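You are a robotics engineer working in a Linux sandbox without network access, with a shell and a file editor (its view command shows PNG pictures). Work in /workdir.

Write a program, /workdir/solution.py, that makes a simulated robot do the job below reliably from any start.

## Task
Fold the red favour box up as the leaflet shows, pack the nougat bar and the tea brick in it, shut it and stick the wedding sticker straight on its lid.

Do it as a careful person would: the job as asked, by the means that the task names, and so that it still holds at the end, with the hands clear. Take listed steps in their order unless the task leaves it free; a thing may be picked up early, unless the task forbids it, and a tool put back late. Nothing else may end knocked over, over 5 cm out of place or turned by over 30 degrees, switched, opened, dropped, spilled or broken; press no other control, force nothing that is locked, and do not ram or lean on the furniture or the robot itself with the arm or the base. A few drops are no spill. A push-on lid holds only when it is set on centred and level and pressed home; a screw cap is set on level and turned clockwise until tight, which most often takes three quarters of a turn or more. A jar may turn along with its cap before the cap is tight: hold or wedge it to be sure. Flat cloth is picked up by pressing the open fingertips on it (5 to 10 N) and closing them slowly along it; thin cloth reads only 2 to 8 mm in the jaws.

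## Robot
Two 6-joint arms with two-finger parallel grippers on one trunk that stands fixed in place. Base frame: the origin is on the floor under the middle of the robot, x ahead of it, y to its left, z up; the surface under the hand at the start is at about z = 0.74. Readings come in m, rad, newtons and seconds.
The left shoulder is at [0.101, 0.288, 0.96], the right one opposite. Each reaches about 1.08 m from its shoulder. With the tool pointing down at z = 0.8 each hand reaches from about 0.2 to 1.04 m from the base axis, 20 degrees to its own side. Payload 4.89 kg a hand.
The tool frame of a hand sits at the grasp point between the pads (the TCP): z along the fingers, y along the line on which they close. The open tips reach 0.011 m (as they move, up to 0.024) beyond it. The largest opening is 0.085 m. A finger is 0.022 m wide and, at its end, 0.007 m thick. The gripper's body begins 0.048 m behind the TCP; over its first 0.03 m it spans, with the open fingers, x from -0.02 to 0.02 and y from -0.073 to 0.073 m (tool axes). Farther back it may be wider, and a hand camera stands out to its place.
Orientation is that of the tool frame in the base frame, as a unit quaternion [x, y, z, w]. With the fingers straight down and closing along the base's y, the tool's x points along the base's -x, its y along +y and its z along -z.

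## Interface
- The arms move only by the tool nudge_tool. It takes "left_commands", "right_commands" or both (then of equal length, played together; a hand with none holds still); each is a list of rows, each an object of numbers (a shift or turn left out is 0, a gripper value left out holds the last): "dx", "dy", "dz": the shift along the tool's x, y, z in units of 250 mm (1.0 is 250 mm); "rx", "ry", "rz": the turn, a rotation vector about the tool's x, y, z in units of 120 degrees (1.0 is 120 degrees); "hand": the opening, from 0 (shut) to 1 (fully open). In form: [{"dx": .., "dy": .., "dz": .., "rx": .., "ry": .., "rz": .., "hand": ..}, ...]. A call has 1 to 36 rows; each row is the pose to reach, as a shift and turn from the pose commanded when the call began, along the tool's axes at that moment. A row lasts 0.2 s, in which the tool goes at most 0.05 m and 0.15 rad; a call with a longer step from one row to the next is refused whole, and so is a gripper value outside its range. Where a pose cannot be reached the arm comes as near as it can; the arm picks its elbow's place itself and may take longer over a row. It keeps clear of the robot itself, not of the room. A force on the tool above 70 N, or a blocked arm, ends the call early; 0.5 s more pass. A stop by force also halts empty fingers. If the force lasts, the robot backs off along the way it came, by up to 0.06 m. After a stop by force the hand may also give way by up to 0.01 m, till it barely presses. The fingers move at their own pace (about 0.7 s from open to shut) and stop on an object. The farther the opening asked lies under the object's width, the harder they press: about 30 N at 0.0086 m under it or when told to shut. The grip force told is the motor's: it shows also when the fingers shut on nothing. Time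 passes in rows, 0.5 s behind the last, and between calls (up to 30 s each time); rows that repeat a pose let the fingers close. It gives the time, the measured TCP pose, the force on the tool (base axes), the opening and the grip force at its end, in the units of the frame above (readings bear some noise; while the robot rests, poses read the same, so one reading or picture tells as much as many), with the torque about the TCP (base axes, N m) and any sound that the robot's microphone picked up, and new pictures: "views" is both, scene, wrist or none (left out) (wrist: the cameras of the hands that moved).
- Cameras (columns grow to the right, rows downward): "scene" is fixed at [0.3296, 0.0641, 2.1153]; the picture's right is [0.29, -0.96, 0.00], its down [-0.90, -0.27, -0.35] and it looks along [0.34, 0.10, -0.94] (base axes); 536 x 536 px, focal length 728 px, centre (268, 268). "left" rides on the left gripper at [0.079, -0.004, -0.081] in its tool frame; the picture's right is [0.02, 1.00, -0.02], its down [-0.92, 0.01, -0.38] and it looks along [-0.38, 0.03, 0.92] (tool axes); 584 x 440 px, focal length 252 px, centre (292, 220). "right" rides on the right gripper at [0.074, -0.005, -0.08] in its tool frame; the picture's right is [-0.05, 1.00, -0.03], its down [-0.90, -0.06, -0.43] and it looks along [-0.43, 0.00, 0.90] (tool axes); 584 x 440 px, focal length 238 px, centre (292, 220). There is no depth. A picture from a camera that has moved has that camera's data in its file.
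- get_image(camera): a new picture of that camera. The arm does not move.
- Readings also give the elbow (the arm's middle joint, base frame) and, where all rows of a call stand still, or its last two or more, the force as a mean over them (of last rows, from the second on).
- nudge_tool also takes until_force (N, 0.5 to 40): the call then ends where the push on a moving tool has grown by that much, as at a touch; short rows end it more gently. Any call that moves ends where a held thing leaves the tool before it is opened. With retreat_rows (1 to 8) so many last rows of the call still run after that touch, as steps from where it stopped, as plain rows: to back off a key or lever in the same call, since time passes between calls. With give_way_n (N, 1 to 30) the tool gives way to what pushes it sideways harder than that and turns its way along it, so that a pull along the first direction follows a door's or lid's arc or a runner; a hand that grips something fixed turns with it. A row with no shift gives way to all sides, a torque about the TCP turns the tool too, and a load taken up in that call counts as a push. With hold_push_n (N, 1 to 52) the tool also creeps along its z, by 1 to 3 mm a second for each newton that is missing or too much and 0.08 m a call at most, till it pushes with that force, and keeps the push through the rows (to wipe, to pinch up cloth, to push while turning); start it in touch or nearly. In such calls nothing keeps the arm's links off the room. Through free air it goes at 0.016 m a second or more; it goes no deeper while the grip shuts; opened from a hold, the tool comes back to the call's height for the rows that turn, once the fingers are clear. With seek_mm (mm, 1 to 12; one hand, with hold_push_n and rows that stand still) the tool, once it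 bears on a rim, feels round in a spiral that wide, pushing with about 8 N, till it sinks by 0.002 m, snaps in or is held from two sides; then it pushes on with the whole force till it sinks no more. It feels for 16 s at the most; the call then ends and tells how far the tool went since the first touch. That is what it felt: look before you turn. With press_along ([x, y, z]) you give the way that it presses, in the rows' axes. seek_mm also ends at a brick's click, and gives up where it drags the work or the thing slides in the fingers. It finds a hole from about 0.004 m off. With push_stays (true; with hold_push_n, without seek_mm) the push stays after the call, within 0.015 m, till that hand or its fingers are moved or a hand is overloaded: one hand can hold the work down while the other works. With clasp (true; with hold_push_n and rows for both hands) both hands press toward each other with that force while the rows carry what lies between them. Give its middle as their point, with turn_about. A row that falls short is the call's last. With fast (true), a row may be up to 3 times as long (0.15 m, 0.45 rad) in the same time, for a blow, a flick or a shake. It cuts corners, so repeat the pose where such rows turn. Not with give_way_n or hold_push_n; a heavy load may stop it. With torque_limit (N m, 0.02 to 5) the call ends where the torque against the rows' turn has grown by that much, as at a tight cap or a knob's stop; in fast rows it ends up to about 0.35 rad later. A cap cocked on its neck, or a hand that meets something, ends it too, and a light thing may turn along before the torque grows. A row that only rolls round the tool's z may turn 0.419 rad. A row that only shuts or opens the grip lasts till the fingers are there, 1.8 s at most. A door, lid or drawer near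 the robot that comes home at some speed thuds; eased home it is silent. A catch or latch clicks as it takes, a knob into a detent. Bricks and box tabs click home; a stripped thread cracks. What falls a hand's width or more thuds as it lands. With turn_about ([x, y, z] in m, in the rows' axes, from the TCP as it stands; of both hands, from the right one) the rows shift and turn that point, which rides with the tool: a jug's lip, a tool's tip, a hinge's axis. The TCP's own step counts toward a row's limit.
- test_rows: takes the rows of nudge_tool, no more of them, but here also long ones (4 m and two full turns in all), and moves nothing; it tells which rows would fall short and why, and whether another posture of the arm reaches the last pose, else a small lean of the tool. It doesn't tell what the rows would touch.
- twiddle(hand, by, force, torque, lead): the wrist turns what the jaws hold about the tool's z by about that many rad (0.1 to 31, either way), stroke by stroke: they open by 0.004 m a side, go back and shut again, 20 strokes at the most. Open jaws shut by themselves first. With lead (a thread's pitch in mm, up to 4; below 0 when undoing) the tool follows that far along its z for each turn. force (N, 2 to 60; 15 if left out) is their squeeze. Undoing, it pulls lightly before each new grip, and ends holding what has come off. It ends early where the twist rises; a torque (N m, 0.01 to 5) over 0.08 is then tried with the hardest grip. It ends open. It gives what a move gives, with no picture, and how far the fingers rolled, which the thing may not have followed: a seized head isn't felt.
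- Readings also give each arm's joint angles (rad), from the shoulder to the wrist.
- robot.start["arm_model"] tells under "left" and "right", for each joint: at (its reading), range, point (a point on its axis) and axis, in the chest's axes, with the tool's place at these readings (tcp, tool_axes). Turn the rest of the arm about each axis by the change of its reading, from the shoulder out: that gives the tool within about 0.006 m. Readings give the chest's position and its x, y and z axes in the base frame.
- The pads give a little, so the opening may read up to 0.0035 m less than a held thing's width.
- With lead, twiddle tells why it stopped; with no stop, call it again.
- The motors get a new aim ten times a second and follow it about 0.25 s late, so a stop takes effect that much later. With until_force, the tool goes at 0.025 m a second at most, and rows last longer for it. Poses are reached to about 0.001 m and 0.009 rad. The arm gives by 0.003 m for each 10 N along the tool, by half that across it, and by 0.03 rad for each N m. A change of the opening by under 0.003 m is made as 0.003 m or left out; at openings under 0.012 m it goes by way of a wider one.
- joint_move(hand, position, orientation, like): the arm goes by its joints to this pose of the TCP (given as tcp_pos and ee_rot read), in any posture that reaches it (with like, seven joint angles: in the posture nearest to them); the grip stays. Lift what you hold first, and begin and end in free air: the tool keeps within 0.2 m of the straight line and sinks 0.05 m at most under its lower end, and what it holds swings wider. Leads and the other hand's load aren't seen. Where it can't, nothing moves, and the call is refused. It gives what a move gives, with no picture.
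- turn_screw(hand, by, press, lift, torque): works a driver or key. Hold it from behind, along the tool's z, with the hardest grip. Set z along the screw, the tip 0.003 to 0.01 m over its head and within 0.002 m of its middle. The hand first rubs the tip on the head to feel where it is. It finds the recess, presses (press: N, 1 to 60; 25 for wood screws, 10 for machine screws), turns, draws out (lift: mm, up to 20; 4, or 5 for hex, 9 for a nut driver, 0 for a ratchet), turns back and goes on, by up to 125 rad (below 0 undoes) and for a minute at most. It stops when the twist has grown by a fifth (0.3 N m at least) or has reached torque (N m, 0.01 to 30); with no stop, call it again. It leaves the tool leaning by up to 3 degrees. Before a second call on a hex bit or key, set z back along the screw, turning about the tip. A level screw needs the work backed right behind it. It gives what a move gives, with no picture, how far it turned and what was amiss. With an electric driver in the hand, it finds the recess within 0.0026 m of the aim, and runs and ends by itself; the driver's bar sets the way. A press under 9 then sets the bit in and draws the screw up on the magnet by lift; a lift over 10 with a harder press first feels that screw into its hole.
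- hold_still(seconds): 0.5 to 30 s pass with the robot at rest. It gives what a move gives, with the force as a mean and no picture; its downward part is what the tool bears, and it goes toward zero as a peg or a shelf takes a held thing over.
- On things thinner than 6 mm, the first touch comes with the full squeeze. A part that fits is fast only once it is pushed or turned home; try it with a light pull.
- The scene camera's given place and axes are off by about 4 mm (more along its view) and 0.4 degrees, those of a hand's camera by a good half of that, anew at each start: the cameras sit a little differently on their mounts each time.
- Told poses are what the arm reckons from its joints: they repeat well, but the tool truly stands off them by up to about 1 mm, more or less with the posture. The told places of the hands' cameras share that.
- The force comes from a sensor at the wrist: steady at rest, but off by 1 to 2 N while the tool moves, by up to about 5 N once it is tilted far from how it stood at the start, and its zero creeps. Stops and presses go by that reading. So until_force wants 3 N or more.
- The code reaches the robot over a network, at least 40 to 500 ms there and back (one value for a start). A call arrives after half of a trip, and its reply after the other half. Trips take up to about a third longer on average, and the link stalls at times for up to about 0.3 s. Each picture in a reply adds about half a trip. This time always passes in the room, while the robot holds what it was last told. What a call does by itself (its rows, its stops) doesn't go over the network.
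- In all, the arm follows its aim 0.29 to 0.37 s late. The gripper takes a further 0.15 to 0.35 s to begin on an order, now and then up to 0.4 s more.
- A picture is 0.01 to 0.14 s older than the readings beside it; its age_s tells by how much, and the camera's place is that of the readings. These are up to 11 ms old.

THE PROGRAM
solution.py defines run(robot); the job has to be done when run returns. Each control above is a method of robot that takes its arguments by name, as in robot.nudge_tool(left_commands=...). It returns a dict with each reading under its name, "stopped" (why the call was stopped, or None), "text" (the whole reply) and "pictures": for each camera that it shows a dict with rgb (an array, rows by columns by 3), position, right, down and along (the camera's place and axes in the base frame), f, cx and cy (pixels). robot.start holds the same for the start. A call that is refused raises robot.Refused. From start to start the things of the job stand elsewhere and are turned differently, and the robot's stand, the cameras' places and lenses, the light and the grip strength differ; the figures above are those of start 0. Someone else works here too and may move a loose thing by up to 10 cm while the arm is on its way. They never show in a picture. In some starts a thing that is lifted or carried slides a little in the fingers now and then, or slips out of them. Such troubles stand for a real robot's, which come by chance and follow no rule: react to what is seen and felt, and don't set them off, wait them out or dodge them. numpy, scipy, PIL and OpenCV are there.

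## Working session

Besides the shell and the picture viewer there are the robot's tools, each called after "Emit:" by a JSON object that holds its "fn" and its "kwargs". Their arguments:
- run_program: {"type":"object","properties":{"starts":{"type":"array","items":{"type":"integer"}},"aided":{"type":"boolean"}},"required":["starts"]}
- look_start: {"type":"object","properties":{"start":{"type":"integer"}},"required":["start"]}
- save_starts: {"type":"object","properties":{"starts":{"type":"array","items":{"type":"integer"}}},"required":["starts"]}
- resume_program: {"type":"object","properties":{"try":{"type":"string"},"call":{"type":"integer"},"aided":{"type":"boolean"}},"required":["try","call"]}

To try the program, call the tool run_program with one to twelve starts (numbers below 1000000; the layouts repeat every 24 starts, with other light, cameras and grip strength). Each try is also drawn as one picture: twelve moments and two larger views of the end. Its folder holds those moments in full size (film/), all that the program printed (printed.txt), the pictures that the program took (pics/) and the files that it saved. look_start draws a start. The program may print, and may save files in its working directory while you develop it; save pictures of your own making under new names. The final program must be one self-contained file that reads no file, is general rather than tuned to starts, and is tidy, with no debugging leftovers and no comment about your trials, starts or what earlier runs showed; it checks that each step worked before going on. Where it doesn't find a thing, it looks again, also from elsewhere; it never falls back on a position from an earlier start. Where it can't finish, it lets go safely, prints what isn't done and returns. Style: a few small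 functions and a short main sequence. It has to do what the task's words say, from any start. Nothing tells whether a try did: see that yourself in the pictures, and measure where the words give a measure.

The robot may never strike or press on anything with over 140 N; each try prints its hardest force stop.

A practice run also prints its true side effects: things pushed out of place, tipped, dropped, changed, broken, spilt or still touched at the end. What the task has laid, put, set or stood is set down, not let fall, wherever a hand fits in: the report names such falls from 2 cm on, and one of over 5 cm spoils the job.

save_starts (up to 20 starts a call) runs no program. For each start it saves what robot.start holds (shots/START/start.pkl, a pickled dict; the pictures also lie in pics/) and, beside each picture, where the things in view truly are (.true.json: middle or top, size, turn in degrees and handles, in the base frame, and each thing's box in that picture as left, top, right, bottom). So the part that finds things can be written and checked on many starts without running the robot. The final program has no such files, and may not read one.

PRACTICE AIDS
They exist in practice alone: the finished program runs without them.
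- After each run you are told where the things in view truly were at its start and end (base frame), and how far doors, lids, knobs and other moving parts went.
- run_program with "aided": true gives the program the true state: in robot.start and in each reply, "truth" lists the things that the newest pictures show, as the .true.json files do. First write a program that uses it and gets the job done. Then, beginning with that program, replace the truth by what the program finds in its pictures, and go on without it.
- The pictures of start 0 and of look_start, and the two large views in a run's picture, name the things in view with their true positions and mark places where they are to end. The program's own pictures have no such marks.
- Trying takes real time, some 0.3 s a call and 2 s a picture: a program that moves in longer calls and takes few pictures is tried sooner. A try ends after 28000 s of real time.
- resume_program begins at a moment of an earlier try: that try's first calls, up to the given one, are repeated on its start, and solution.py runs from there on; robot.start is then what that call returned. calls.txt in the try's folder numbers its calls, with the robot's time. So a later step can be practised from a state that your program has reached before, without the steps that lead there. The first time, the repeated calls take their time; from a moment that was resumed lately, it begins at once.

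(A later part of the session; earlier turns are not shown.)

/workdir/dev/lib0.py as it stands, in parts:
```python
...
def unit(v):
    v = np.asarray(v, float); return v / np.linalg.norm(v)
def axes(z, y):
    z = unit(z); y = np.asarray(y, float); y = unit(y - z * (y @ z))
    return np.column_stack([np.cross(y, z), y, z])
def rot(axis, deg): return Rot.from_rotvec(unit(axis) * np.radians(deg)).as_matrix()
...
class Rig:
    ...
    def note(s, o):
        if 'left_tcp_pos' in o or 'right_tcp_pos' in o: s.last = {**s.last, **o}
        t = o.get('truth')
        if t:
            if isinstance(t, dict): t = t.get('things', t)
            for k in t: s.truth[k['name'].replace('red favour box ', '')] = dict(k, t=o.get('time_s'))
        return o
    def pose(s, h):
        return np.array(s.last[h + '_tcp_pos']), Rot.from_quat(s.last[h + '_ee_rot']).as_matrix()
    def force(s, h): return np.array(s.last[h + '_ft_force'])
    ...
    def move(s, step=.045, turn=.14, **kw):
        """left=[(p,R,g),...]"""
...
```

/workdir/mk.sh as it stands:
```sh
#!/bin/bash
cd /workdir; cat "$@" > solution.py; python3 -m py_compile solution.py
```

Emit:
{"fn": "run_program", "kwargs": {"starts": [0], "aided": true}}

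```text
start 0: the program ran to its end; ended at 23 s after 18 calls; force stops 0; side effects: none; picture: runs/003_start0/film.png
truly, at the start (base frame, m): red favour box middle [0.713, 0.193, 0.742], turned -91.0 degrees; nougat bar middle [0.851, 0.54, 0.75], turned -97.0 degrees; red favour box inside top [0.717, 0.192, 0.743], turned -91.0 degrees; tea brick middle [0.608, 0.49, 0.75], turned 173.0 degrees; wedding sticker middle [0.866, -0.118, 0.815], turned -109.0 degrees; red favour box right inner wall middle [0.709, -0.006, 0.742], turned to 0.0 degrees (shut 90.0, open 0.0); red favour box right wall top middle [0.71, 0.029, 0.742], turned to 0.0 degrees (shut 90.0, open 0.0); red favour box right front ear middle [0.625, 0.075, 0.742], turned to -0.0 degrees (shut 90.0, open 0.0); red favour box right outer wall middle [0.711, 0.063, 0.742], turned to -0.0 degrees (shut 90.0, open 0.0); red favour box right back ear middle [0.797, 0.072, 0.742], turned to 0.0 degrees (shut 90.0, open 0.0); red favour box left front ear middle [0.629, 0.313, 0.742], turned to -0.0 degrees (shut 90.0, open 0.0); red favour box front wall middle [0.626, 0.194, 0.742], turned to 0.0 degrees (shut 90.0, open 0.0); label feeder middle [0.909, -0.133, 0.778], turned -109.0 degrees; red favour box left inner wall middle [0.716, 0.391, 0.742], turned to 0.0 degrees (shut 90.0, open 0.0); red favour box left wall top middle [0.716, 0.356, 0.742], turned to 0.0 degrees (shut 90.0, open 0.0); red favour box left outer wall middle [0.715, 0.322, 0.742], turned to -0.0 degrees (shut 90.0, open 0.0)
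truly, at the end (base frame, m): red favour box middle [0.713, 0.193, 0.742], turned -91.0 degrees; nougat bar middle [0.851, 0.54, 0.75], turned -97.0 degrees; red favour box inside top [0.717, 0.192, 0.743], turned -91.0 degrees; tea brick middle [0.608, 0.49, 0.75], turned 173.0 degrees; wedding sticker middle [0.866, -0.118, 0.815], turned -109.0 degrees; label feeder middle [0.909, -0.133, 0.778], turned -109.0 degrees; red favour box right inner wall middle [0.709, -0.006, 0.742], turned to 0.0 degrees (shut 90.0, open 0.0); red favour box right wall top middle [0.71, 0.029, 0.742], turned to 0.0 degrees (shut 90.0, open 0.0); red favour box right back ear middle [0.797, 0.072, 0.742], turned to 0.0 degrees (shut 90.0, open 0.0); red favour box right outer wall middle [0.711, 0.063, 0.742], turned to -0.0 degrees (shut 90.0, open 0.0); red favour box right lid wing middle [0.885, 0.08, 0.742], turned to 0.0 degrees (shut 90.0, open 0.0); red favour box right front ear middle [0.625, 0.075, 0.742], turned to -0.0 degrees (shut 90.0, open 0.0); red favour box back wall middle [0.801, 0.191, 0.742], turned to -0.0 degrees (shut 90.0, open 0.0); red favour box lid middle [0.887, 0.189, 0.742], turned to -0.0 degrees (shut 90.0, open 0.0); red favour box front wall middle [0.626, 0.194, 0.742], turned to 0.0 degrees (shut 90.0, open 0.0); red favour box tuck flap middle [0.969, 0.188, 0.742], turned to -0.0 degrees (shut 90.0, open 0.0)
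truly, parts that move: red favour box right inner wall turns from 90 (shut) to 0 (open) degrees: 0 at the start, 0 to 0 on the way, 0 at the end; red favour box right wall top turns from 90 (shut) to 0 (open) degrees: 0 at the start, 0 to 0 on the way, 0 at the end; red favour box right front ear turns from 90 (shut) to 0 (open) degrees: -0 at the start, -0 to -0 on the way, -0 at the end; red favour box right outer wall turns from 90 (shut) to 0 (open) degrees: -0 at the start, -0 to -0 on the way, -0 at the end; red favour box right back ear turns from 90 (shut) to 0 (open) degrees: 0 at the start, 0 to 0 on the way, 0 at the end; red favour box left front ear turns from 90 (shut) to 0 (open) degrees: -0 at the start, -0 to -0 on the way, -0 at the end; red favour box front wall turns from 90 (shut) to 0 (open) degrees: 0 at the start, 0 to 0 on the way, 0 at the end; red favour box left inner wall turns from 90 (shut) to 0 (open) degrees: 0 at the start, 0 to 0 on the way, 0 at the end
ut_open': [90.0, 0.0], 't': None}
{'name': 'red favour box front wall', 'centre': [0.626, 0.194, 0.742], 'moves': 'turns', 'axis': [0.02, 1.0, 0.0], 'pivot': [0.657, 0.194, 0.742], 'now': 0.0, 'shut_open': [90.0, 0.0], 't': None}
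{'name': 'label feeder', 'centre': [0.909, -0.133, 0.778], 'size': [0.12, 0.118, 0.075], 'yaw': -109.0, 'tilt': 0, 'foot_top_z': [0.74, 0.815], 't': None}
{'name': 'red favour box left inner wall', 'centre': [0.716, 0.391, 0.742], 'handles': [[0.717, 0.414, 0.742]], 'moves': 'turns', 'axis': [1.0, -0.02, 0.0], 'pivot': [0.716, 0.36, 0.742], 'now': 0.0, 'shut_open': [90.0, 0.0], 't': None}
{'name': 'red favour box left wall top', 'centre': [0.716, 0.356, 0.742], 'moves': 'turns', 'axis': [1.0, -0.02, 0.0], 'pivot': [0.716, 0.353, 0.742], 'now': 0.0, 'shut_open': [90.0, 0.0], 't': None}
{'name': 'red favour box left outer wall', 'centre': [0.715, 0.322, 0.742], 'moves': 'turns', 'axis': [1.0, -0.02, 0.0], 'pivot': [0.715, 0.29, 0.742], 'now': -0.0, 'shut_open': [90.0, 0.0], 't': None}
{'name': 'red favour box back wall', 'centre': [0.801, 0.191, 0.742], 'moves': 'turns', 'axis': [-0.02, -1.0, 0.0], 'pivot': [0.769, 0.192, 0.742], 'now': -0.0, 'shut_open': [90.0, 0.0], 't': None}
{'name': 'red favour box lid', 'centre': [0.887, 0.189, 0.742], 'moves': 'turns', 'axis': [-0.02, -1.0, 0.0], 'pivot': [0.832, 0.19, 0.742], 'now': -0.0, 'shut_open': [90.0, 0.0], 't': None}
{'name': 'red favour box left back ear', 'centre': [0.801, 0.31, 0.742], 'handles': [[0.798, 0.329, 0.742]], 'moves': 'turns', 'axis': [1.0, -0.02, 0.0], 'pivot': [0.803, 0.285, 0.742], 'now': 0.0, 'shut_open': [90.0, 0.0], 't': None}
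{'name': 'red favour box left lid wing', 'centre': [0.889, 0.299, 0.742], 'handles': [[0.9, 0.321, 0.742]], 'moves': 'turns', 'axis': [1.0, -0.02, 0.0], 'pivot': [0.886, 0.276, 0.742], 'now': 0.0, 'shut_open': [90.0, 0.0], 't': None}
{'name': 'red favour box right lid wing', 'centre': [0.885, 0.08, 0.742], 'handles': [[0.895, 0.057, 0.742]], 'moves': 'turns', 'axis': [-1.0, 0.02, 0.0], 'pivot': [0.883, 0.103, 0.742], 'now': 0.0, 'shut_open': [90.0, 0.0], 't': None}
{'name': 'red favour box tuck flap', 'centre': [0.969, 0.188, 0.742], 'handles': [[0.989, 0.188, 0.742]], 'moves': 'turns', 'axis': [-0.02, -1.0, 0.0], 'pivot': [0.941, 0.188, 0.742], 'now': -0.0, 'shut_open': [90.0, 0.0], 't': None}
{'name': 'leaflet', 'centre': [1.108, 0.355, 0.873], 'size': [0.42, 0.193, 0.265], 'yaw': -83.0, 'tilt': 0, 'foot_top_z': [0.74, 1.006], 't': None}
```

```bash
cd /workdir; ls runs/003_start0 runs/003_start0/*/; head -c 2500 runs/003_start0/printed.txt; cat runs/003_start0/calls.txt | cut -c1-150 | head; cat > mont.py <<'E'
import sys,glob
from PIL import Image, ImageDraw
out=sys.argv[1]; cols=int(sys.argv[2]); sc=float(sys.argv[3]); fs=sys.argv[4:]
ims=[Image.open(f).convert('RGB') for f in fs]
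w=int(max(i.width for i in ims)*sc); h=int(max(i.height for i in ims)*sc)
W=Image.new('RGB',(cols*w,((len(ims)+cols-1)//cols)*h))
for k,im in enumerate(ims):
    im=im.resize((int(im.width*sc),int(im.height*sc)),Image.BICUBIC); ImageDraw.Draw(im).text((3,3),fs[k].split('/')[-1],fill=(255,255,0))
    W.paste(im,((k%cols)*w,(k//cols)*h))
W.save(out)
E
python3 mont.py v/m.png 3 1 runs/003_start0/pics/*.png
```

```text
runs/003_start0:
calls.txt
film
film.png
pics
printed.txt
solution.py

runs/003_start0/film/:
00_0s.png
01_6s.png
02_6s.png
03_12s.png
04_12s.png
05_21s.png
06_21s.png
07_21s.png
08_21s.png
09_23s.png
10_23s.png
11_23s.png

runs/003_start0/pics/:
000_left.json
000_left.png
000_right.json
000_right.png
000_scene.json
000_scene.png
003_left.json
003_left.png
006_left.json
006_left.png
008_left.json
008_left.png
010_left.json
010_left.png
013_left.json
013_left.png
017_right.json
017_right.png
018_scene.json
018_scene.png
020_right.json
020_right.png
021_scene.json
021_scene.png
<class 'list'>
time_s: 1.9
left_tcp_pos: [0.4645, 0.405, 1.0461]
left_ee_rot: [0.0, 1.0, 0.0, 0.0]
left_ft_force: [0.2, 0.0, -0.1]
left_ft_torque: [-0.03, 0.03, 0.0]
left_gripper_width: 0.0852
left_grasp_force: 0.0
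left_joint angles: [-0.3, -0.239, 0.0, 2.028, 1.787, 1.571, -0.3]
left_elbow: [-0.034, 0.3831, 1.3729]
right_tcp_pos: [0.5996, -0.3, 0.9997]
right_ee_rot: [0.0, 1.0, 0.001, 0.001]
right_ft_force: [0.5, 0.1, 0.3]
right_ft_torque: [-0.02, 0.07, -0.01]
right_gripper_width: 0.0852
right_grasp_force: 0.1
right_joint angles: [-0.026, 0.162, 0.0, 1.766, 1.93, 1.569, -0.026]
right_elbow: [0.1289, -0.415, 1.379]
right joints allow a turn about the tool's z of: [2.967, -2.967]
chest position: [0.0001, 0.0001, 0.96]
chest axes: [[1.0, -0.0001, 0.0], [0.0001, 1.0, 0.0], [0.0, 0.0, 1.0]]
dict_keys(['stopped', 'text', 'time_s', 'left_tcp_pos', 'left_ee_rot', 'left_ft_force', 'left_ft_torque', 'left_gripper_width', 'left_grasp_force', 'left_joint angles', 'left_elbow', 'right_tcp_pos', 'right_ee_rot', 'right_ft_force', 'right_ft_torque', 'right_gripper_width', 'right_grasp_force', 'right_joint angles', 'right_elbow', "right joints allow a turn about the tool's z of", 'chest position', 'chest axes', 'truth', 'pictures'])
time_s: 15.4
left_tcp_pos: [0.3773, 0.4527, 1.1144]
left_ee_rot: [-0.001, 1.0, -0.003, 0.012]
left_ft_force: [0.1, 0.2, -0.1]
left_ft_torque: [-0.02, 0.04, -0.01]
left_gripper_width: 0.0852
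left_grasp_force: 0.0
left_joint angles: [-0.552, -0.511, 0.0, 2.021, 1.527, 1.553, -0.55]
left_elbow: [-0.113, 0.3051, 1.3309]
right_tcp_pos: [0.6, -0.3, 1.0001]
right_ee_rot: [0.0, 1.0, 0.0, 0.0]
right_ft_force: [-0.6, 0.2, 0.4]
right_ft_torque: [-0.01, -0.1, -0.01]
right_gripper_width: 0.0852
right_grasp_force: 0.1
right_joint angles: [-0.026, 0.164, 0.0, 1.765, 1.929, 1.571, -0.026]
right_elbow: [0.129, -0.4152, 1.379]
left joints allow a turn about the tool's z of: [2.443, -3.491]
chest position: [0.0001, 0.0002, 0.96]
chest axes: [[1.0, 0.0001, 0.0], [-0.0001, 1.0, 0.0], [0.0, 0.0, 1.0]]
time_s: 22.2
left_tcp_pos: [0.3776, 0.453, 1.1144]
left_ee_rot: [-0.001, 1.0, -0.003, 0.007]
left_ft_force: [0.1, 0.2, -0.3]
left_ft_torque: [-0.02, 0.02, -0.01]
left_gripper_width: 0.0852
left_grasp_force: 0.0
left_joint angles: [-0.546, -0.504, 0.0, 2.016, 1.522, 1.56, -0.545]
left_elbow: [-0.1121, 0.3071, 1.3319]
right_tcp_pos: [0.7771, -0.1128, 0.8437]
right_ee_rot: [0.844, 0.022, 0.536, 0.022]
right_ft_force: [-1.7, -0.6, -2.0]
right_ft_torque: [-0.04, -0.38, 0.171 1.9 s nudge_tool
2 4.8 s nudge_tool
3 5.0 s get_image
4 6.0 s nudge_tool
5 6.1 s get_image
6 8.1 s nudge_tool
7 8.2 s get_image
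8 9.8 s nudge_tool
9 9.9 s get_image
10 12.3 s nudge_tool
```

View /workdir/v/m.png

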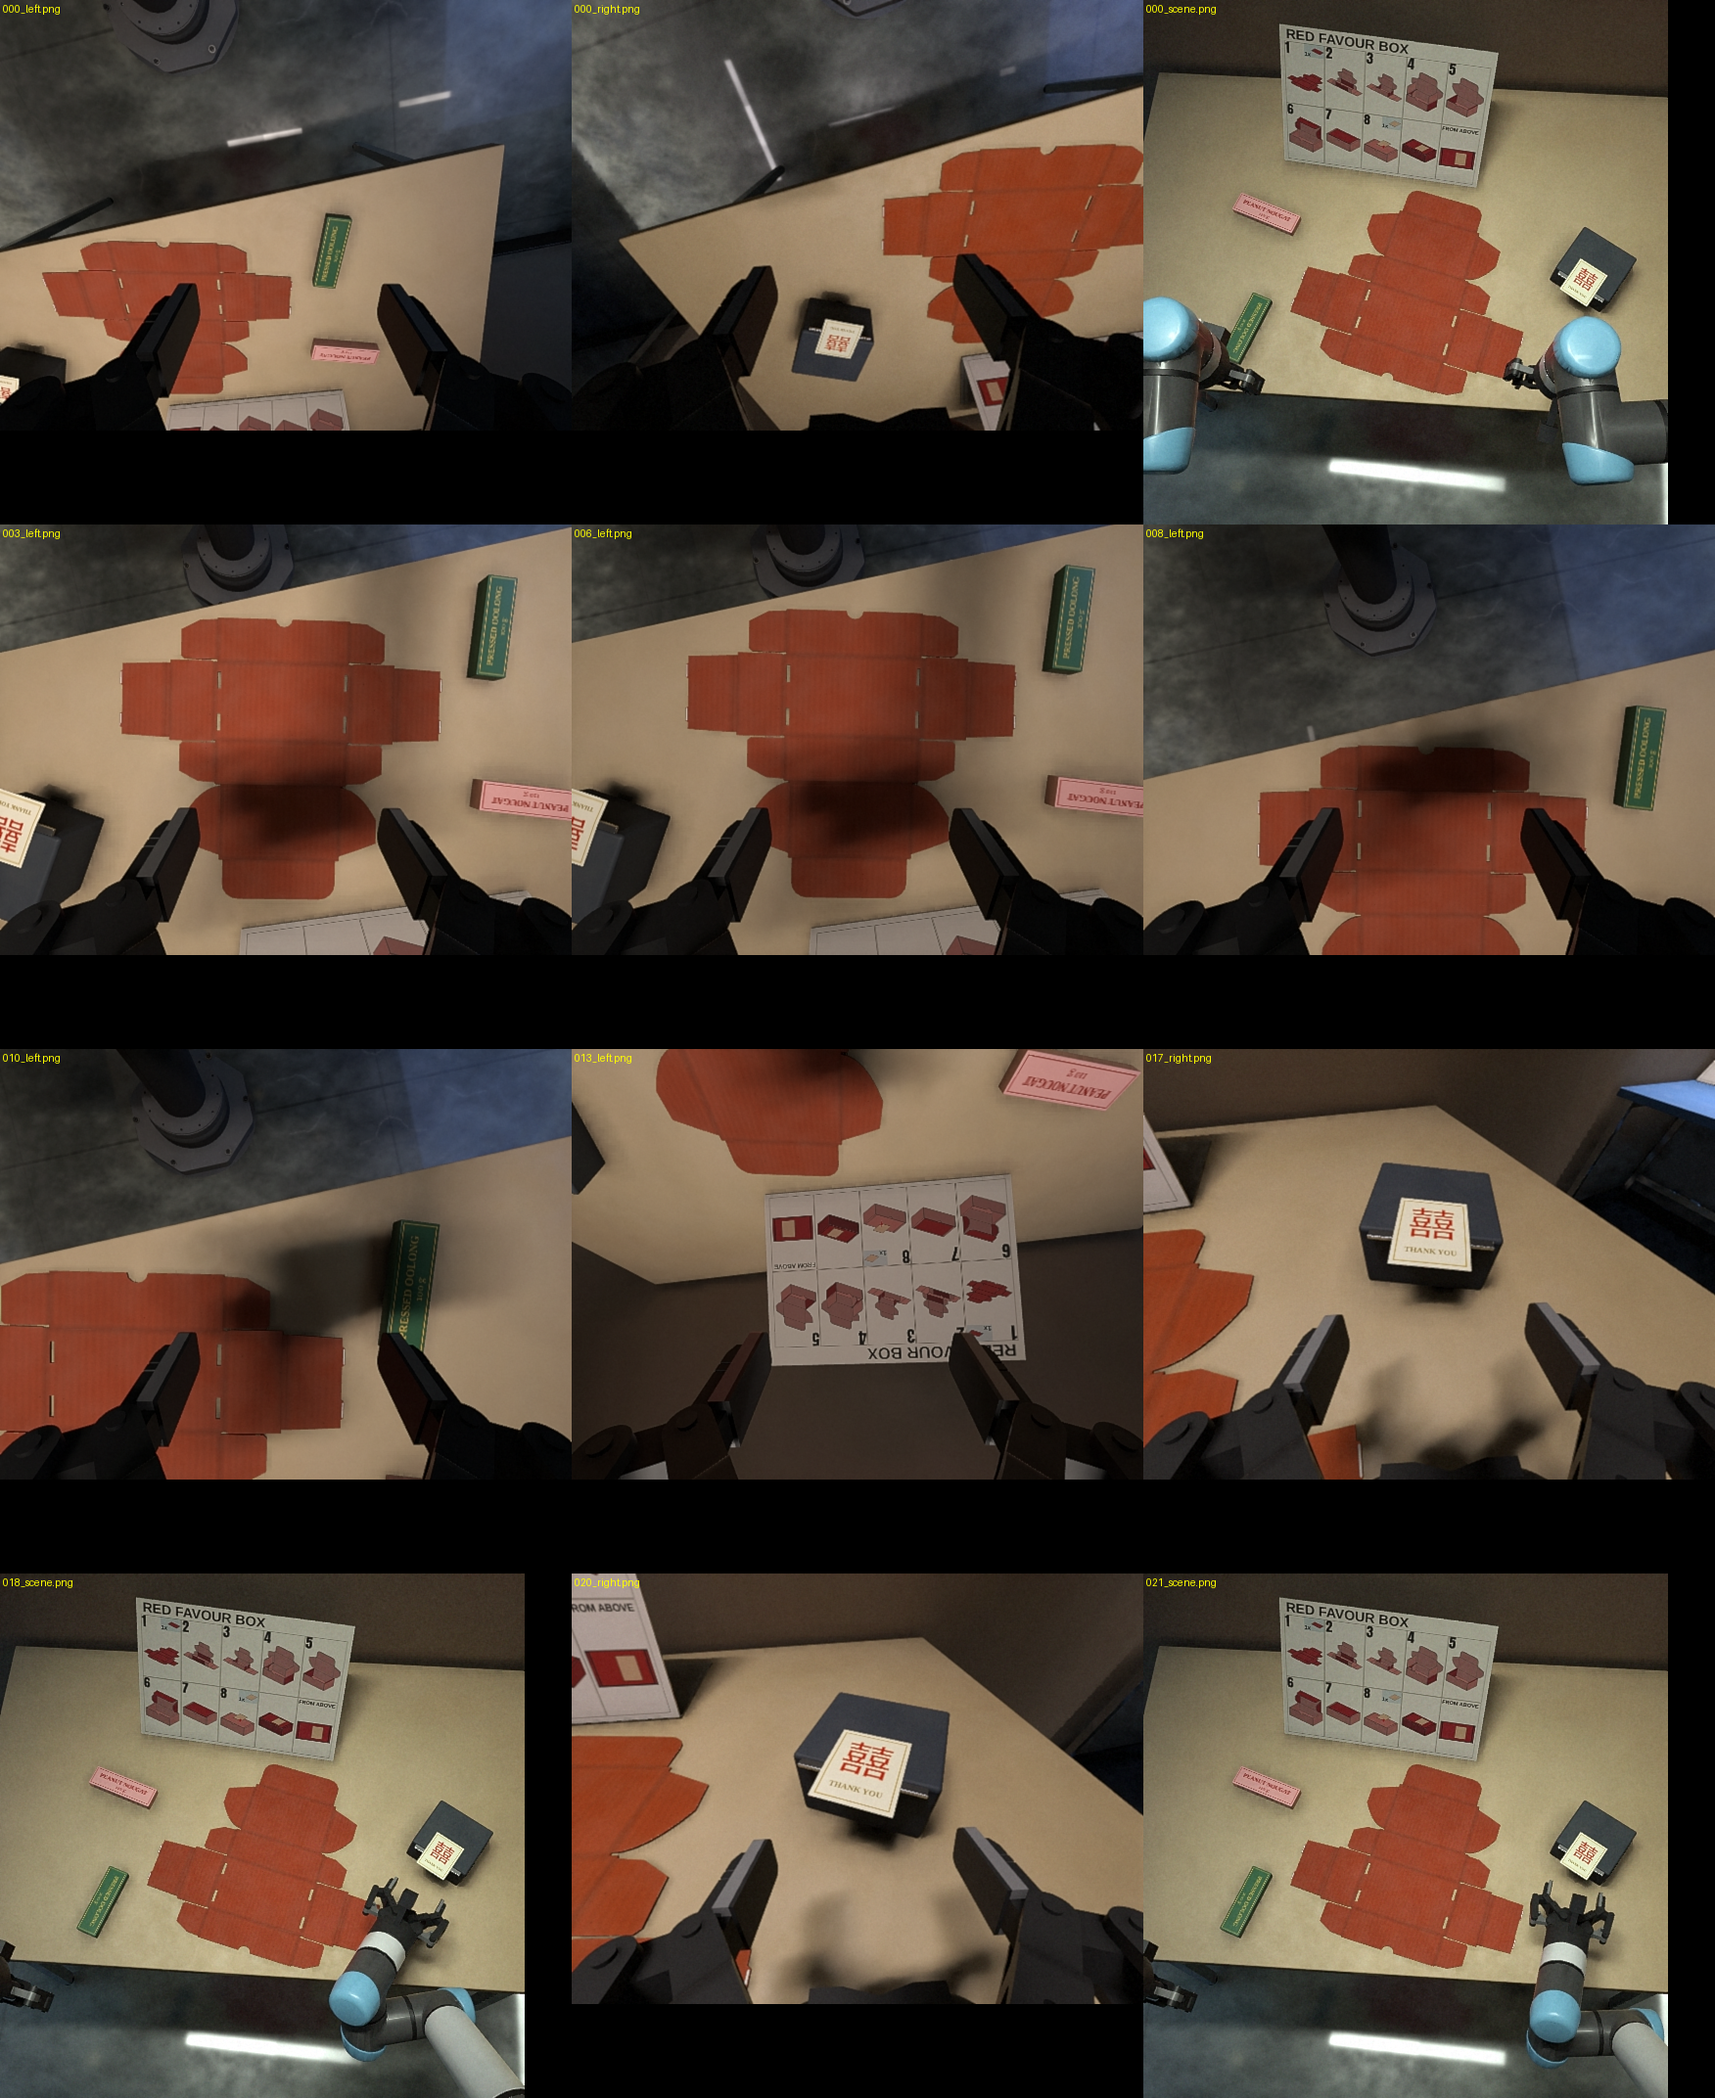

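```bash
cd /workdir; cat > dev/kin.py <<'E'
class Arm:
    def __init__(s, m, chest_p=(0, 0, .96), chest_R=np.eye(3)):
        k = [0, 1, 3, 4, 5, 6]
        s.at = np.array(m['at'])[k]; s.range = np.array(m['range'])[k]
        C = np.array(chest_R).T
        s.pt = np.array(m['point'])[k] @ C.T + chest_p; s.ax = np.array([unit(a) for a in np.array(m['axis'])[k] @ C.T])
        s.tcp = C @ m['tcp'] + chest_p; s.R = C @ np.array(m['tool_axes']).T
    def fk(s, q):
        R = np.eye(3); t = np.zeros(3); P = []; A = []
        Rs = Rot.from_rotvec(s.ax * (q - s.at)[:, None]).as_matrix()
        for i in range(6):
            P.append(R @ s.pt[i] + t); A.append(R @ s.ax[i])
            t = R @ (s.pt[i] - Rs[i] @ s.pt[i]) + t; R = R @ Rs[i]
        return R @ s.tcp + t, R @ s.R, np.array(P), np.array(A)
    def ik(s, p, R, q):
        q = np.array(q, float)
        for _ in range(100):
            pc, Rc, P, A = s.fk(q)
            e = np.r_[p - pc, .3 * Rot.from_matrix(R @ Rc.T).as_rotvec()]
            if np.linalg.norm(e) < 1e-4: break
            J = np.vstack([np.cross(A, pc - P).T, .3 * A.T])
            d = J.T @ np.linalg.solve(J @ J.T + 1e-4 * np.eye(6), e)
            q = np.clip(q + d * min(1, .3 / np.abs(d).max()), *s.range.T)
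        return q, np.linalg.norm(e)
E
cat > dev/t.py <<'E'
exec(open('/workdir/dev/lib0.py').read()); exec(open('/workdir/dev/kin.py').read())
for s in range(24):
    d=pickle.load(open(f'/workdir/shots/{s}/start.pkl','rb'))
    cam=[]
    for h in ['left','right']:
        pc=d['pictures'][h]; R=Rot.from_quat(d[h+'_ee_rot']).as_matrix()
        cam.append((np.round(R.T@(np.array(pc['position'])-d[h+'_tcp_pos']),3).tolist(), np.round(R.T@pc['along'],2).tolist(), pc['f']))
    print(s,np.round(d['left_tcp_pos'],2),np.round(d['left_joint angles'],1),np.round(d['right_tcp_pos'],2),np.round(d['right_joint angles'],1),np.round(d['pictures']['scene']['position'],2),d['pictures']['scene']['f'],cam[0] if s<8 else '')
E
python3 dev/t.py
```

```text
0 [0.46 0.41 1.05] [-0.3 -0.2  0.   2.   1.8  1.6 -0.3] [ 0.6  -0.08  0.99] [0.4 0.4 0.  1.5 1.9 1.6 0.4] [0.33 0.06 2.12] 728.3 ([0.078, -0.003, -0.082], [-0.38, 0.03, 0.92], 251.9)
1 [0.56 0.08 1.01] [0.4 0.3 0.  1.6 1.9 1.6 0.4] [ 0.54 -0.37  1.07] [-0.2 -0.1  0.   1.8  1.8  1.6 -0.2] [ 0.55 -0.36  1.78] 445.8 ([0.082, 0.004, -0.085], [-0.47, -0.03, 0.88], 257.1)
2 [0.54 0.15 1.05] [0.3 0.1 0.  1.7 1.8 1.6 0.3] [ 0.65 -0.44  1.08] [-0.3  0.2  0.   1.5  1.7  1.6 -0.3] [ 0.48 -0.26  1.74] 524.3 ([0.078, 0.006, -0.085], [-0.5, -0.05, 0.87], 233.3)
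3 [0.65 0.45 1.05] [-0.3  0.2  0.   1.6  1.8  1.6 -0.3] [ 0.56 -0.01  1.08] [0.5 0.3 0.  1.3 1.7 1.6 0.5] [0.61 0.04 1.73] 474.9 ([0.079, -0.003, -0.083], [-0.4, 0.06, 0.92], 214.0)
4 [0.69 0.18 0.99] [0.2 0.4 0.  1.4 1.8 1.6 0.2] [ 0.64 -0.37  1.04] [-0.2  0.2  0.   1.6  1.8  1.6 -0.2] [ 0.67 -0.09  1.76] 388.4 ([0.078, 0.004, -0.086], [-0.46, 0.04, 0.89], 243.3)
5 [0.57 0.52 1.01] [-0.5  0.1  0.   1.8  1.9  1.6 -0.5] [0.56 0.04 1.02] [0.5 0.4 0.  1.3 1.8 1.6 0.5] [0.53 0.15 1.82] 402.6 ([0.083, -0.0, -0.086], [-0.5, 0.06, 0.87], 223.5)
6 [0.55 0.13 1.04] [0.3 0.2 0.  1.7 1.8 1.6 0.3] [ 0.56 -0.33  1.03] [-0.1  0.   0.   1.8  1.9  1.6 -0.1] [ 0.72 -0.02  1.78] 526.1 ([0.074, 0.004, -0.081], [-0.39, -0.03, 0.92], 257.3)
7 [0.65 0.22 0.99] [0.1 0.3 0.  1.6 1.9 1.6 0.1] [ 0.61 -0.31  1.01] [-0.   0.2  0.   1.7  1.9  1.6 -0. ] [ 0.68 -0.04  1.76] 486.9 ([0.079, 0.002, -0.083], [-0.48, 0.03, 0.88], 229.2)
8 [0.56 0.45 1.01] [-0.3  0.   0.   1.9  1.9  1.6 -0.3] [ 0.64 -0.16  0.99] [0.2 0.4 0.  1.5 1.9 1.6 0.2] [0.58 0.21 1.81] 504.5 
9 [0.66 0.22 0.99] [0.1 0.3 0.  1.6 1.9 1.6 0.1] [ 0.64 -0.31  1.05] [-0.   0.2  0.   1.6  1.8  1.6 -0. ] [0.65 0.03 1.83] 517.1 
10 [0.7  0.3  1.04] [-0.   0.4  0.   1.4  1.8  1.6 -0. ] [ 0.67 -0.32  1.08] [-0.   0.3  0.   1.4  1.7  1.6 -0. ] [0.48 0.07 2.11] 697.6 
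11 [0.59 0.25 1.07] [0.1 0.1 0.  1.6 1.7 1.6 0.1] [ 0.53 -0.17  1.07] [0.2 0.1 0.  1.7 1.7 1.6 0.2] [0.57 0.18 1.84] 466.1 
12 [0.62 0.39 1.01] [-0.2  0.2  0.   1.7  1.9  1.6 -0.2] [ 0.55 -0.09  1.04] [0.4 0.2 0.  1.6 1.8 1.6 0.4] [0.54 0.08 1.76] 476.3 
13 [0.62 0.39 1.05] [-0.2  0.1  0.   1.7  1.8  1.6 -0.2] [ 0.56 -0.04  1.06] [0.4 0.3 0.  1.4 1.7 1.6 0.4] [0.63 0.04 1.78] 433.7 
14 [0.68 0.36 1.07] [-0.1  0.3  0.   1.4  1.7  1.6 -0.1] [ 0.69 -0.35  1.06] [-0.1  0.3  0.   1.4  1.7  1.6 -0.1] [ 0.63 -0.02  1.79] 448.5 
15 [0.49 0.35 1.  ] [-0.1 -0.1  0.   2.1  1.9  1.6 -0.2] [ 0.55 -0.1   1.08] [0.4 0.2 0.  1.5 1.7 1.6 0.4] [ 0.69 -0.16  1.8 ] 501.5 
16 [0.55 0.39 1.04] [-0.2 -0.   0.   1.9  1.8  1.6 -0.2] [ 0.56 -0.05  1.07] [0.4 0.3 0.  1.4 1.7 1.6 0.4] [0.61 0.2  1.82] 438.6 
17 [0.53 0.18 1.  ] [0.2 0.1 0.  1.8 1.9 1.6 0.2] [ 0.6  -0.43  1.03] [-0.3  0.1  0.   1.7  1.8  1.6 -0.3] [ 0.52 -0.38  1.74] 535.9 
18 [0.62 0.4  1.04] [-0.2  0.2  0.   1.7  1.8  1.6 -0.2] [ 0.68 -0.22  0.99] [0.1 0.4 0.  1.5 1.9 1.6 0.1] [ 0.66 -0.07  1.84] 455.9 
19 [0.6  0.51 1.08] [-0.4  0.1  0.   1.6  1.7  1.6 -0.4] [ 0.66 -0.08  1.01] [0.3 0.5 0.  1.3 1.8 1.6 0.3] [0.58 0.03 1.74] 491.2 
20 [0.54 0.4  1.03] [-0.2 -0.   0.   1.9  1.9  1.6 -0.2] [ 0.53 -0.17  1.  ] [0.2 0.1 0.  1.8 1.9 1.6 0.2] [0.46 0.01 1.77] 428.1 
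21 [0.68 0.4  0.98] [-0.2  0.3  0.   1.6  1.9  1.6 -0.2] [ 0.52 -0.21  1.02] [0.2 0.  0.  1.8 1.9 1.6 0.2] [0.72 0.32 1.73] 441.2 
22 [0.65 0.32 1.08] [-0.1  0.2  0.   1.5  1.7  1.6 -0.1] [ 0.68 -0.37  1.03] [-0.1  0.3  0.   1.5  1.8  1.6 -0.1] [ 0.52 -0.24  1.81] 557.3 
23 [0.59 0.21 1.02] [0.1 0.2 0.  1.7 1.9 1.6 0.1] [ 0.67 -0.34  1.02] [-0.1  0.3  0.   1.5  1.8  1.6 -0.1] [ 0.58 -0.06  1.78] 510.5 
```

```bash
cd /workdir; cat > dev/boxf.py <<'E'
TIP = .024
class Box:
    def __init__(s, G):
        T = G.truth; b = T['red favour box']
        s.o = np.array(b['centre']) - [0, 0, .0015]
        s.L, s.W = b['size'][:2]
        a = np.radians(b['yaw'] + 90)
        s.R = rot(Z, np.degrees(a))
        s.H = .063
    def p(s, x, y, z): return s.o + s.R @ [x, y, z]
    def tip(s, xyz, R, g=None, off=(0, 0, TIP)):
        Rw = s.R @ R
        return (s.p(*xyz) - Rw @ np.array(off), Rw, g)
    def where(s, G, h, off=(0, 0, TIP)):
        p, R = G.pose(h); return s.R.T @ (p + R @ np.array(off) - s.o)
DOWN = axes(-Z, Y)
AB = {'front wall':'F','back wall':'B','lid':'lid','tuck flap':'tuck'}
for a in ('left','right'):
    for k,v in {'front ear':'fe','back ear':'be','outer wall':'o','wall top':'t','inner wall':'i','lid wing':'w'}.items(): AB[a+' '+k]=a[0].upper()+v
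def rep(G, B, tag, cams=()):
    seen = {}
    for c in cams:
        o = G.note(G.r.get_image(camera=c))
        for k in o.get('truth', []):
            if 'now' in k: seen[AB[k['name'].replace('red favour box ', '')]] = k['now']
            elif k['name'] == 'red favour box': seen['box'] = (np.round(B.R.T @ (k['centre'] - B.o) * 1000).tolist(), k['yaw'] + 90, k['tilt'])
    print(tag, *[f"{h[0]}:{np.round(B.where(G, h) * 1000, 1)} f{np.round(B.R.T @ G.force(h), 1)} g{G.last[h + '_gripper_width'] * 1000:.1f}" for h in ('left', 'right')], ' '.join(f'{k}={v}' for k, v in sorted(seen.items())))
E
cat > dev/e2.py <<'E'
def run(robot):
    G = Rig(robot); B = Box(G)
    RL = rot(X, -30) @ DOWN; RR = rot(X, 20) @ DOWN
    T = G.truth
    H = 2 * np.linalg.norm(np.array(T['front wall']['centre']) - T['front wall']['pivot']); print('H', H, B.L, B.W)
    xe = -B.W / 2 - H
    off = (-.011, -.007, TIP)
    G.move(left=[B.tip((.03, .06, .03), RL, 0)], right=[B.tip((xe - .01, -.04, .05), RR, 0, off)])
    rep(G, B, 'above')
    o = G.move(left=[B.tip((.03, .06, -.01), RL, 0)], until_force=6, step=.003); rep(G, B, 'touch')
    o = G.move(left=[(None,)] * 5, hold_push_n=20, push_stays=True); rep(G, B, 'press', ['scene', 'right'])
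    print(o['text'][-300:])
    G.move(right=[B.tip((xe - .005, -.04, -.004), RR, 0, off)], until_force=4, step=.003); rep(G, B, 'down')
    G.move(right=[B.tip((xe - .005, -.04, 0), RR, 0, off)]); rep(G, B, 'down')
    for d in (-.002, -.001, 0, .001, .002):
        G.move(right=[B.tip((xe + d, -.04, 0), RR, 0, off)] * 3); rep(G, B, f'in {d}')
    r = H - .002
    for a in (3, 6, 10, 20, 30):
        G.move(right=[B.tip((-B.W / 2 - r * np.cos(np.radians(a)), -.04, r * np.sin(np.radians(a)) * .9), RR, 0, off)] * 3, step=.003); rep(G, B, f'arc {a}', ['right'])
    for x in (-.04, -.02, -.002):
        G.move(right=[B.tip((-B.W / 2 + x, -.04, .04), RR, 0, off)] * 3, step=.01); rep(G, B, f'x {x}', ['right'])
    G.move(right=[B.tip((xe - .02, -.04, .045), RR, 0, off)]); rep(G, B, f'back', ['right'])
    robot.hold_still(seconds=10); rep(G, B, f'later', ['right'])
    for x in (.01, .02, .03):
        G.move(right=[B.tip((-B.W / 2 + x, -.04, .035), RR, 0, off)] * 3, step=.01); rep(G, B, f'x {x}', ['right'])
        G.move(right=[B.tip((xe - .02, -.04, .035), RR, 0, off)]); rep(G, B, f'back', ['right'])
E
./mk.sh dev/lib0.py dev/boxf.py dev/e2.py
```

```text
(no output)
```

Emit:
{"fn": "run_program", "kwargs": {"starts": [22], "aided": true}}

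```text
start 22: the program crashed; ended at 0 s after 0 calls; force stops 0; side effects: none; picture: runs/004_start22/film.png
truly, at the start (base frame, m): red favour box middle [0.73, -0.022, 0.748], turned -101.0 degrees; nougat bar middle [0.962, 0.176, 0.756], turned -95.0 degrees; red favour box inside top [0.734, -0.023, 0.749], turned -101.0 degrees; tea brick middle [1.04, 0.282, 0.756], turned 95.0 degrees; wedding sticker middle [0.884, -0.39, 0.821], turned -129.0 degrees; red favour box right inner wall middle [0.691, -0.213, 0.748], turned to 0.0 degrees (shut 90.0, open 0.0); red favour box right wall top middle [0.698, -0.179, 0.748], turned to 0.0 degrees (shut 90.0, open 0.0); label feeder middle [0.919, -0.419, 0.784], turned -129.0 degrees; red favour box right outer wall middle [0.705, -0.144, 0.748], turned to -0.0 degrees (shut 90.0, open 0.0); red favour box right back ear middle [0.793, -0.151, 0.748], turned to 0.0 degrees (shut 90.0, open 0.0); red favour box right front ear middle [0.621, -0.116, 0.748], turned to -0.0 degrees (shut 90.0, open 0.0); red favour box left inner wall middle [0.769, 0.169, 0.748], turned to 0.0 degrees (shut 90.0, open 0.0); red favour box left front ear middle [0.667, 0.107, 0.748], turned to -0.0 degrees (shut 90.0, open 0.0); red favour box left wall top middle [0.762, 0.135, 0.748], turned to 0.0 degrees (shut 90.0, open 0.0); red favour box right lid wing middle [0.883, -0.16, 0.748], turned to 0.0 degrees (shut 90.0, open 0.0); red favour box left outer wall middle [0.755, 0.1, 0.748], turned to -0.0 degrees (shut 90.0, open 0.0)
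truly, at the end (base frame, m): red favour box middle [0.73, -0.022, 0.748], turned -101.0 degrees; nougat bar middle [0.962, 0.176, 0.756], turned -95.0 degrees; red favour box inside top [0.734, -0.023, 0.749], turned -101.0 degrees; tea brick middle [1.04, 0.282, 0.756], turned 95.0 degrees; wedding sticker middle [0.884, -0.39, 0.821], turned -129.0 degrees; red favour box right inner wall middle [0.691, -0.213, 0.748], turned to 0.0 degrees (shut 90.0, open 0.0); red favour box right wall top middle [0.698, -0.179, 0.748], turned to 0.0 degrees (shut 90.0, open 0.0); label feeder middle [0.919, -0.419, 0.784], turned -129.0 degrees; red favour box right outer wall middle [0.705, -0.144, 0.748], turned to -0.0 degrees (shut 90.0, open 0.0); red favour box right back ear middle [0.793, -0.151, 0.748], turned to 0.0 degrees (shut 90.0, open 0.0); red favour box right front ear middle [0.621, -0.116, 0.748], turned to -0.0 degrees (shut 90.0, open 0.0); red favour box left inner wall middle [0.769, 0.169, 0.748], turned to 0.0 degrees (shut 90.0, open 0.0); red favour box left front ear middle [0.667, 0.107, 0.748], turned to -0.0 degrees (shut 90.0, open 0.0); red favour box left wall top middle [0.762, 0.135, 0.748], turned to 0.0 degrees (shut 90.0, open 0.0); red favour box right lid wing middle [0.883, -0.16, 0.748], turned to 0.0 degrees (shut 90.0, open 0.0); red favour box left outer wall middle [0.755, 0.1, 0.748], turned to -0.0 degrees (shut 90.0, open 0.0)
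truly, parts that move: red favour box right inner wall turns from 90 (shut) to 0 (open) degrees: 0 at the start, 0 to 0 on the way, 0 at the end; red favour box right wall top turns from 90 (shut) to 0 (open) degrees: 0 at the start, 0 to 0 on the way, 0 at the end; red favour box right outer wall turns from 90 (shut) to 0 (open) degrees: -0 at the start, -0 to -0 on the way, -0 at the end; red favour box right back ear turns from 90 (shut) to 0 (open) degrees: 0 at the start, 0 to 0 on the way, 0 at the end; red favour box right front ear turns from 90 (shut) to 0 (open) degrees: -0 at the start, -0 to -0 on the way, -0 at the end; red favour box left inner wall turns from 90 (shut) to 0 (open) degrees: 0 at the start, 0 to 0 on the way, 0 at the end; red favour box left front ear turns from 90 (shut) to 0 (open) degrees: -0 at the start, -0 to -0 on the way, -0 at the end; red favour box left wall top turns from 90 (shut) to 0 (open) degrees: 0 at the start, 0 to 0 on the way, 0 at the end
Traceback (most recent call last):
  File "solution.py", line 97, in run
    H = 2 * np.linalg.norm(np.array(T['front wall']['centre']) - T['front wall']['pivot']); print('H', H, B.L, B.W)
                                    ~^^^^^^^^^^^^^^
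KeyError: 'front wall'
```

```bash
cd /workdir; sed -i "s/H = 2 \* np.linalg.norm(np.array(T\['front wall'\]\['centre'\]) - T\['front wall'\]\['pivot'\])/H = np.linalg.norm(np.array(T['right wall top']['pivot']) - T['right outer wall']['pivot'])/" dev/e2.py; ./mk.sh dev/lib0.py dev/boxf.py dev/e2.py
```

```text
(no output)
```

Emit:
{"fn": "run_program", "kwargs": {"starts": [22], "aided": true}}

```text
start 22: the program ran to its end; ended at 65 s after 44 calls; force stops 0; side effects: fav box is still touched; picture: runs/005_start22/film.png
truly, at the start (base frame, m): red favour box middle [0.73, -0.022, 0.748], turned -101.0 degrees; nougat bar middle [0.962, 0.176, 0.756], turned -95.0 degrees; red favour box inside top [0.734, -0.023, 0.749], turned -101.0 degrees; tea brick middle [1.04, 0.282, 0.756], turned 95.0 degrees; wedding sticker middle [0.884, -0.39, 0.821], turned -129.0 degrees; red favour box right inner wall middle [0.691, -0.213, 0.748], turned to 0.0 degrees (shut 90.0, open 0.0); red favour box right wall top middle [0.698, -0.179, 0.748], turned to 0.0 degrees (shut 90.0, open 0.0); label feeder middle [0.919, -0.419, 0.784], turned -129.0 degrees; red favour box right outer wall middle [0.705, -0.144, 0.748], turned to -0.0 degrees (shut 90.0, open 0.0); red favour box right back ear middle [0.793, -0.151, 0.748], turned to 0.0 degrees (shut 90.0, open 0.0); red favour box right front ear middle [0.621, -0.116, 0.748], turned to -0.0 degrees (shut 90.0, open 0.0); red favour box left inner wall middle [0.769, 0.169, 0.748], turned to 0.0 degrees (shut 90.0, open 0.0); red favour box left front ear middle [0.667, 0.107, 0.748], turned to -0.0 degrees (shut 90.0, open 0.0); red favour box left wall top middle [0.762, 0.135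, 0.748], turned to 0.0 degrees (shut 90.0, open 0.0); red favour box right lid wing middle [0.883, -0.16, 0.748], turned to 0.0 degrees (shut 90.0, open 0.0); red favour box left outer wall middle [0.755, 0.1, 0.748], turned to -0.0 degrees (shut 90.0, open 0.0)
truly, at the end (base frame, m): red favour box middle [0.732, -0.027, 0.748], turned -101.0 degrees; nougat bar middle [0.962, 0.176, 0.756], turned -95.0 degrees; red favour box inside top [0.736, -0.028, 0.749], turned -101.0 degrees; tea brick middle [1.04, 0.282, 0.756], turned 95.0 degrees; wedding sticker middle [0.884, -0.39, 0.821], turned -129.0 degrees; red favour box left outer wall middle [0.756, 0.096, 0.748], turned to 0.0 degrees (shut 90.0, open 0.0); red favour box left back ear middle [0.84, 0.068, 0.748], turned to 0.0 degrees (shut 90.0, open 0.0); red favour box front wall middle [0.644, -0.009, 0.748], turned to 0.8 degrees (shut 90.0, open 0.0); red favour box left wall top middle [0.763, 0.13, 0.748], turned to -0.0 degrees (shut 90.0, open 0.0); red favour box back wall middle [0.819, -0.044, 0.748], turned to 0.0 degrees (shut 90.0, open 0.0); red favour box right front ear middle [0.623, -0.122, 0.748], turned to 0.0 degrees (shut 90.0, open 0.0); red favour box left front ear middle [0.668, 0.102, 0.748], turned to 0.0 degrees (shut 90.0, open 0.0); red favour box left inner wall middle [0.769, 0.164, 0.748], turned to -0.0 degrees (shut 90.0, open 0.0); red favour box left lid wing middle [0.926, 0.042, 0.748], turned to 0.0 degrees (shut 90.0, open 0.0); red favour box lid middle [0.905, -0.061, 0.748], turned to -0.0 degrees (shut 90.0, open 0.0); red favour box right outer wall middle [0.707, -0.149, 0.748], turned to -0.0 degrees (shut 90.0, open 0.0)
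truly, parts that move: red favour box right inner wall turns from 90 (shut) to 0 (open) degrees: 0 at the start, 0 to 0 on the way, 0 at the end; red favour box right wall top turns from 90 (shut) to 0 (open) degrees: 0 at the start, 0 to 0 on the way, 0 at the end; red favour box right outer wall turns from 90 (shut) to 0 (open) degrees: -0 at the start, -0 to -0 on the way, -0 at the end; red favour box right back ear turns from 90 (shut) to 0 (open) degrees: 0 at the start, 0 to 0 on the way, 0 at the end; red favour box right front ear turns from 90 (shut) to 0 (open) degrees: -0 at the start, -0 to -0 on the way, 0 at the end; red favour box left inner wall turns from 90 (shut) to 0 (open) degrees: 0 at the start, 0 to 0 on the way, -0 at the end; red favour box left front ear turns from 90 (shut) to 0 (open) degrees: -0 at the start, -0 to -0 on the way, 0 at the end; red favour box left wall top turns from 90 (shut) to 0 (open) degrees: 0 at the start, 0 to 0 on the way, -0 at the end
f[-1.2  5.8 19.4] g0.0 r:[-121.5  -34.    30.4] f[-0.8 -0.3  1.5] g0.0 B=0.0 F=0.8 Lbe=0.0 Lfe=0.0 Li=-0.0 Lo=0.0 Lt=-0.0 Lw=0.0 Rfe=0.0 Ro=-0.0 box=([3.0, -4.0, 1.0], -11.0, 0) lid=-0.0
x -0.04 l:[31.8 55.9  3.5] f[-1.3  5.5 19.4] g0.0 r:[-108.2  -33.9   42.8] f[-1.   0.   1.7] g0.0 B=0.0 F=0.8 Lbe=0.0 Lfe=0.0 Li=-0.0 Lo=0.0 Lt=-0.0 Lw=0.0 Rfe=0.0 Ro=-0.0 box=([3.0, -4.0, 1.0], -11.0, 0) lid=-0.0
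x -0.02 l:[31.7 55.9  3.5] f[-1.   5.4 19.1] g0.0 r:[-88.3 -33.5  42.7] f[-1.2  0.6  1.7] g0.0 B=0.0 F=0.8 Lbe=0.0 Lfe=0.0 Li=-0.0 Lo=0.0 Lt=-0.0 Lw=0.0 Rfe=0.0 Ro=-0.0 Rt=0.0 box=([3.0, -4.0, 1.0], -11.0, 0)
x -0.002 l:[31.7 55.9  3.5] f[-1.3  5.5 19.5] g0.0 r:[-70.3 -34.   42.5] f[-1.2  0.3  1.2] g0.0 B=0.0 F=0.8 Lbe=0.0 Lfe=0.0 Li=-0.0 Lo=0.0 Lt=-0.0 Lw=0.0 Rfe=0.0 Ro=-0.0 Rt=0.0 box=([3.0, -4.0, 1.0], -11.0, 0)
back l:[31.7 55.8  3.5] f[-1.2  5.3 19.7] g0.0 r:[-151.3  -33.4   47.2] f[-0.2  0.5  1.7] g0.0 B=0.0 F=0.8 Lbe=0.0 Lfe=0.0 Li=-0.0 Lo=0.0 Lt=-0.0 Lw=0.0 Rfe=0.0 Ro=-0.0 box=([3.0, -4.0, 1.0], -11.0, 0) lid=-0.0
later l:[31.7 55.8  3.5] f[-1.2  5.3 19.7] g0.0 r:[-151.3  -33.4   47.2] f[-0.2  0.5  1.7] g0.0 B=0.0 F=0.8 Lbe=0.0 Lfe=0.0 Li=-0.0 Lo=0.0 Lt=-0.0 Lw=0.0 Rfe=0.0 Ro=-0.0 box=([3.0, -4.0, 1.0], -11.0, 0) lid=-0.0
x 0.01 l:[31.5 55.4  3.2] f[-0.8  5.  19.2] g0.0 r:[-57.3 -33.5  37.4] f[-0.9  0.5  1.9] g0.0 B=0.0 F=0.8 Lbe=0.0 Lfe=0.0 Li=-0.0 Lo=0.0 Lt=-0.0 Lw=0.0 Rfe=0.0 Ro=-0.0 Rt=0.0 box=([3.0, -5.0, 1.0], -11.0, 0)
back l:[31.5 55.4  3.2] f[-0.1  4.7 18.7] g0.0 r:[-151.3  -33.4   37.2] f[-0.2  0.1  1.7] g0.0 B=0.0 F=0.8 Lbe=0.0 Lfe=0.0 Li=-0.0 Lo=0.0 Lt=-0.0 Lw=0.0 Rfe=0.0 Ro=-0.0 box=([3.0, -5.0, 1.0], -11.0, 0) lid=-0.0
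x 0.02 l:[31.5 55.3  3.2] f[-1.   5.2 19.2] g0.0 r:[-47.6 -33.3  37.3] f[-0.5  0.   1.3] g0.0 B=0.0 F=0.8 Lbe=0.0 Lfe=0.0 Li=-0.0 Lo=0.0 Lt=-0.0 Lw=0.0 Rfe=0.0 Ro=-0.0 Rt=0.0 box=([3.0, -5.0, 1.0], -11.0, 0)
back l:[31.5 55.3  3.2] f[ 0.   5.6 19. ] g0.0 r:[-151.   -33.5   38.1] f[ 0.1 -0.3  2.1] g0.0 B=0.0 F=0.8 Lbe=0.0 Lfe=0.0 Li=-0.0 Lo=0.0 Lt=-0.0 Lw=0.0 Rfe=0.0 Ro=-0.0 box=([3.0, -5.0, 1.0], -11.0, 0) lid=-0.0
x 0.03 l:[31.5 55.2  3.2] f[-0.7  5.  19.4] g0.0 r:[-37.8 -33.5  37.4] f[-0.7  0.1  1.7] g0.0 B=0.0 F=0.8 Lbe=0.0 Lfe=0.0 Li=-0.0 Lo=0.0 Lt=-0.0 Lw=0.0 Rfe=0.0 Ro=-0.0 Rt=0.0 box=([3.0, -5.0, 1.0], -11.0, 0)
back l:[31.5 55.2  3.2] f[ 0.4  5.4 18.9] g0.0 r:[-151.2  -33.1   37.2] f[-0.6  0.1  1.3] g0.0 B=0.0 F=0.8 Lbe=0.0 Lfe=0.0 Li=-0.0 Lo=0.0 Lt=-0.0 Lw=0.0 Rfe=0.0 Ro=-0.0 box=([3.0, -5.0, 1.0], -11.0, 0) lid=-0.0
```

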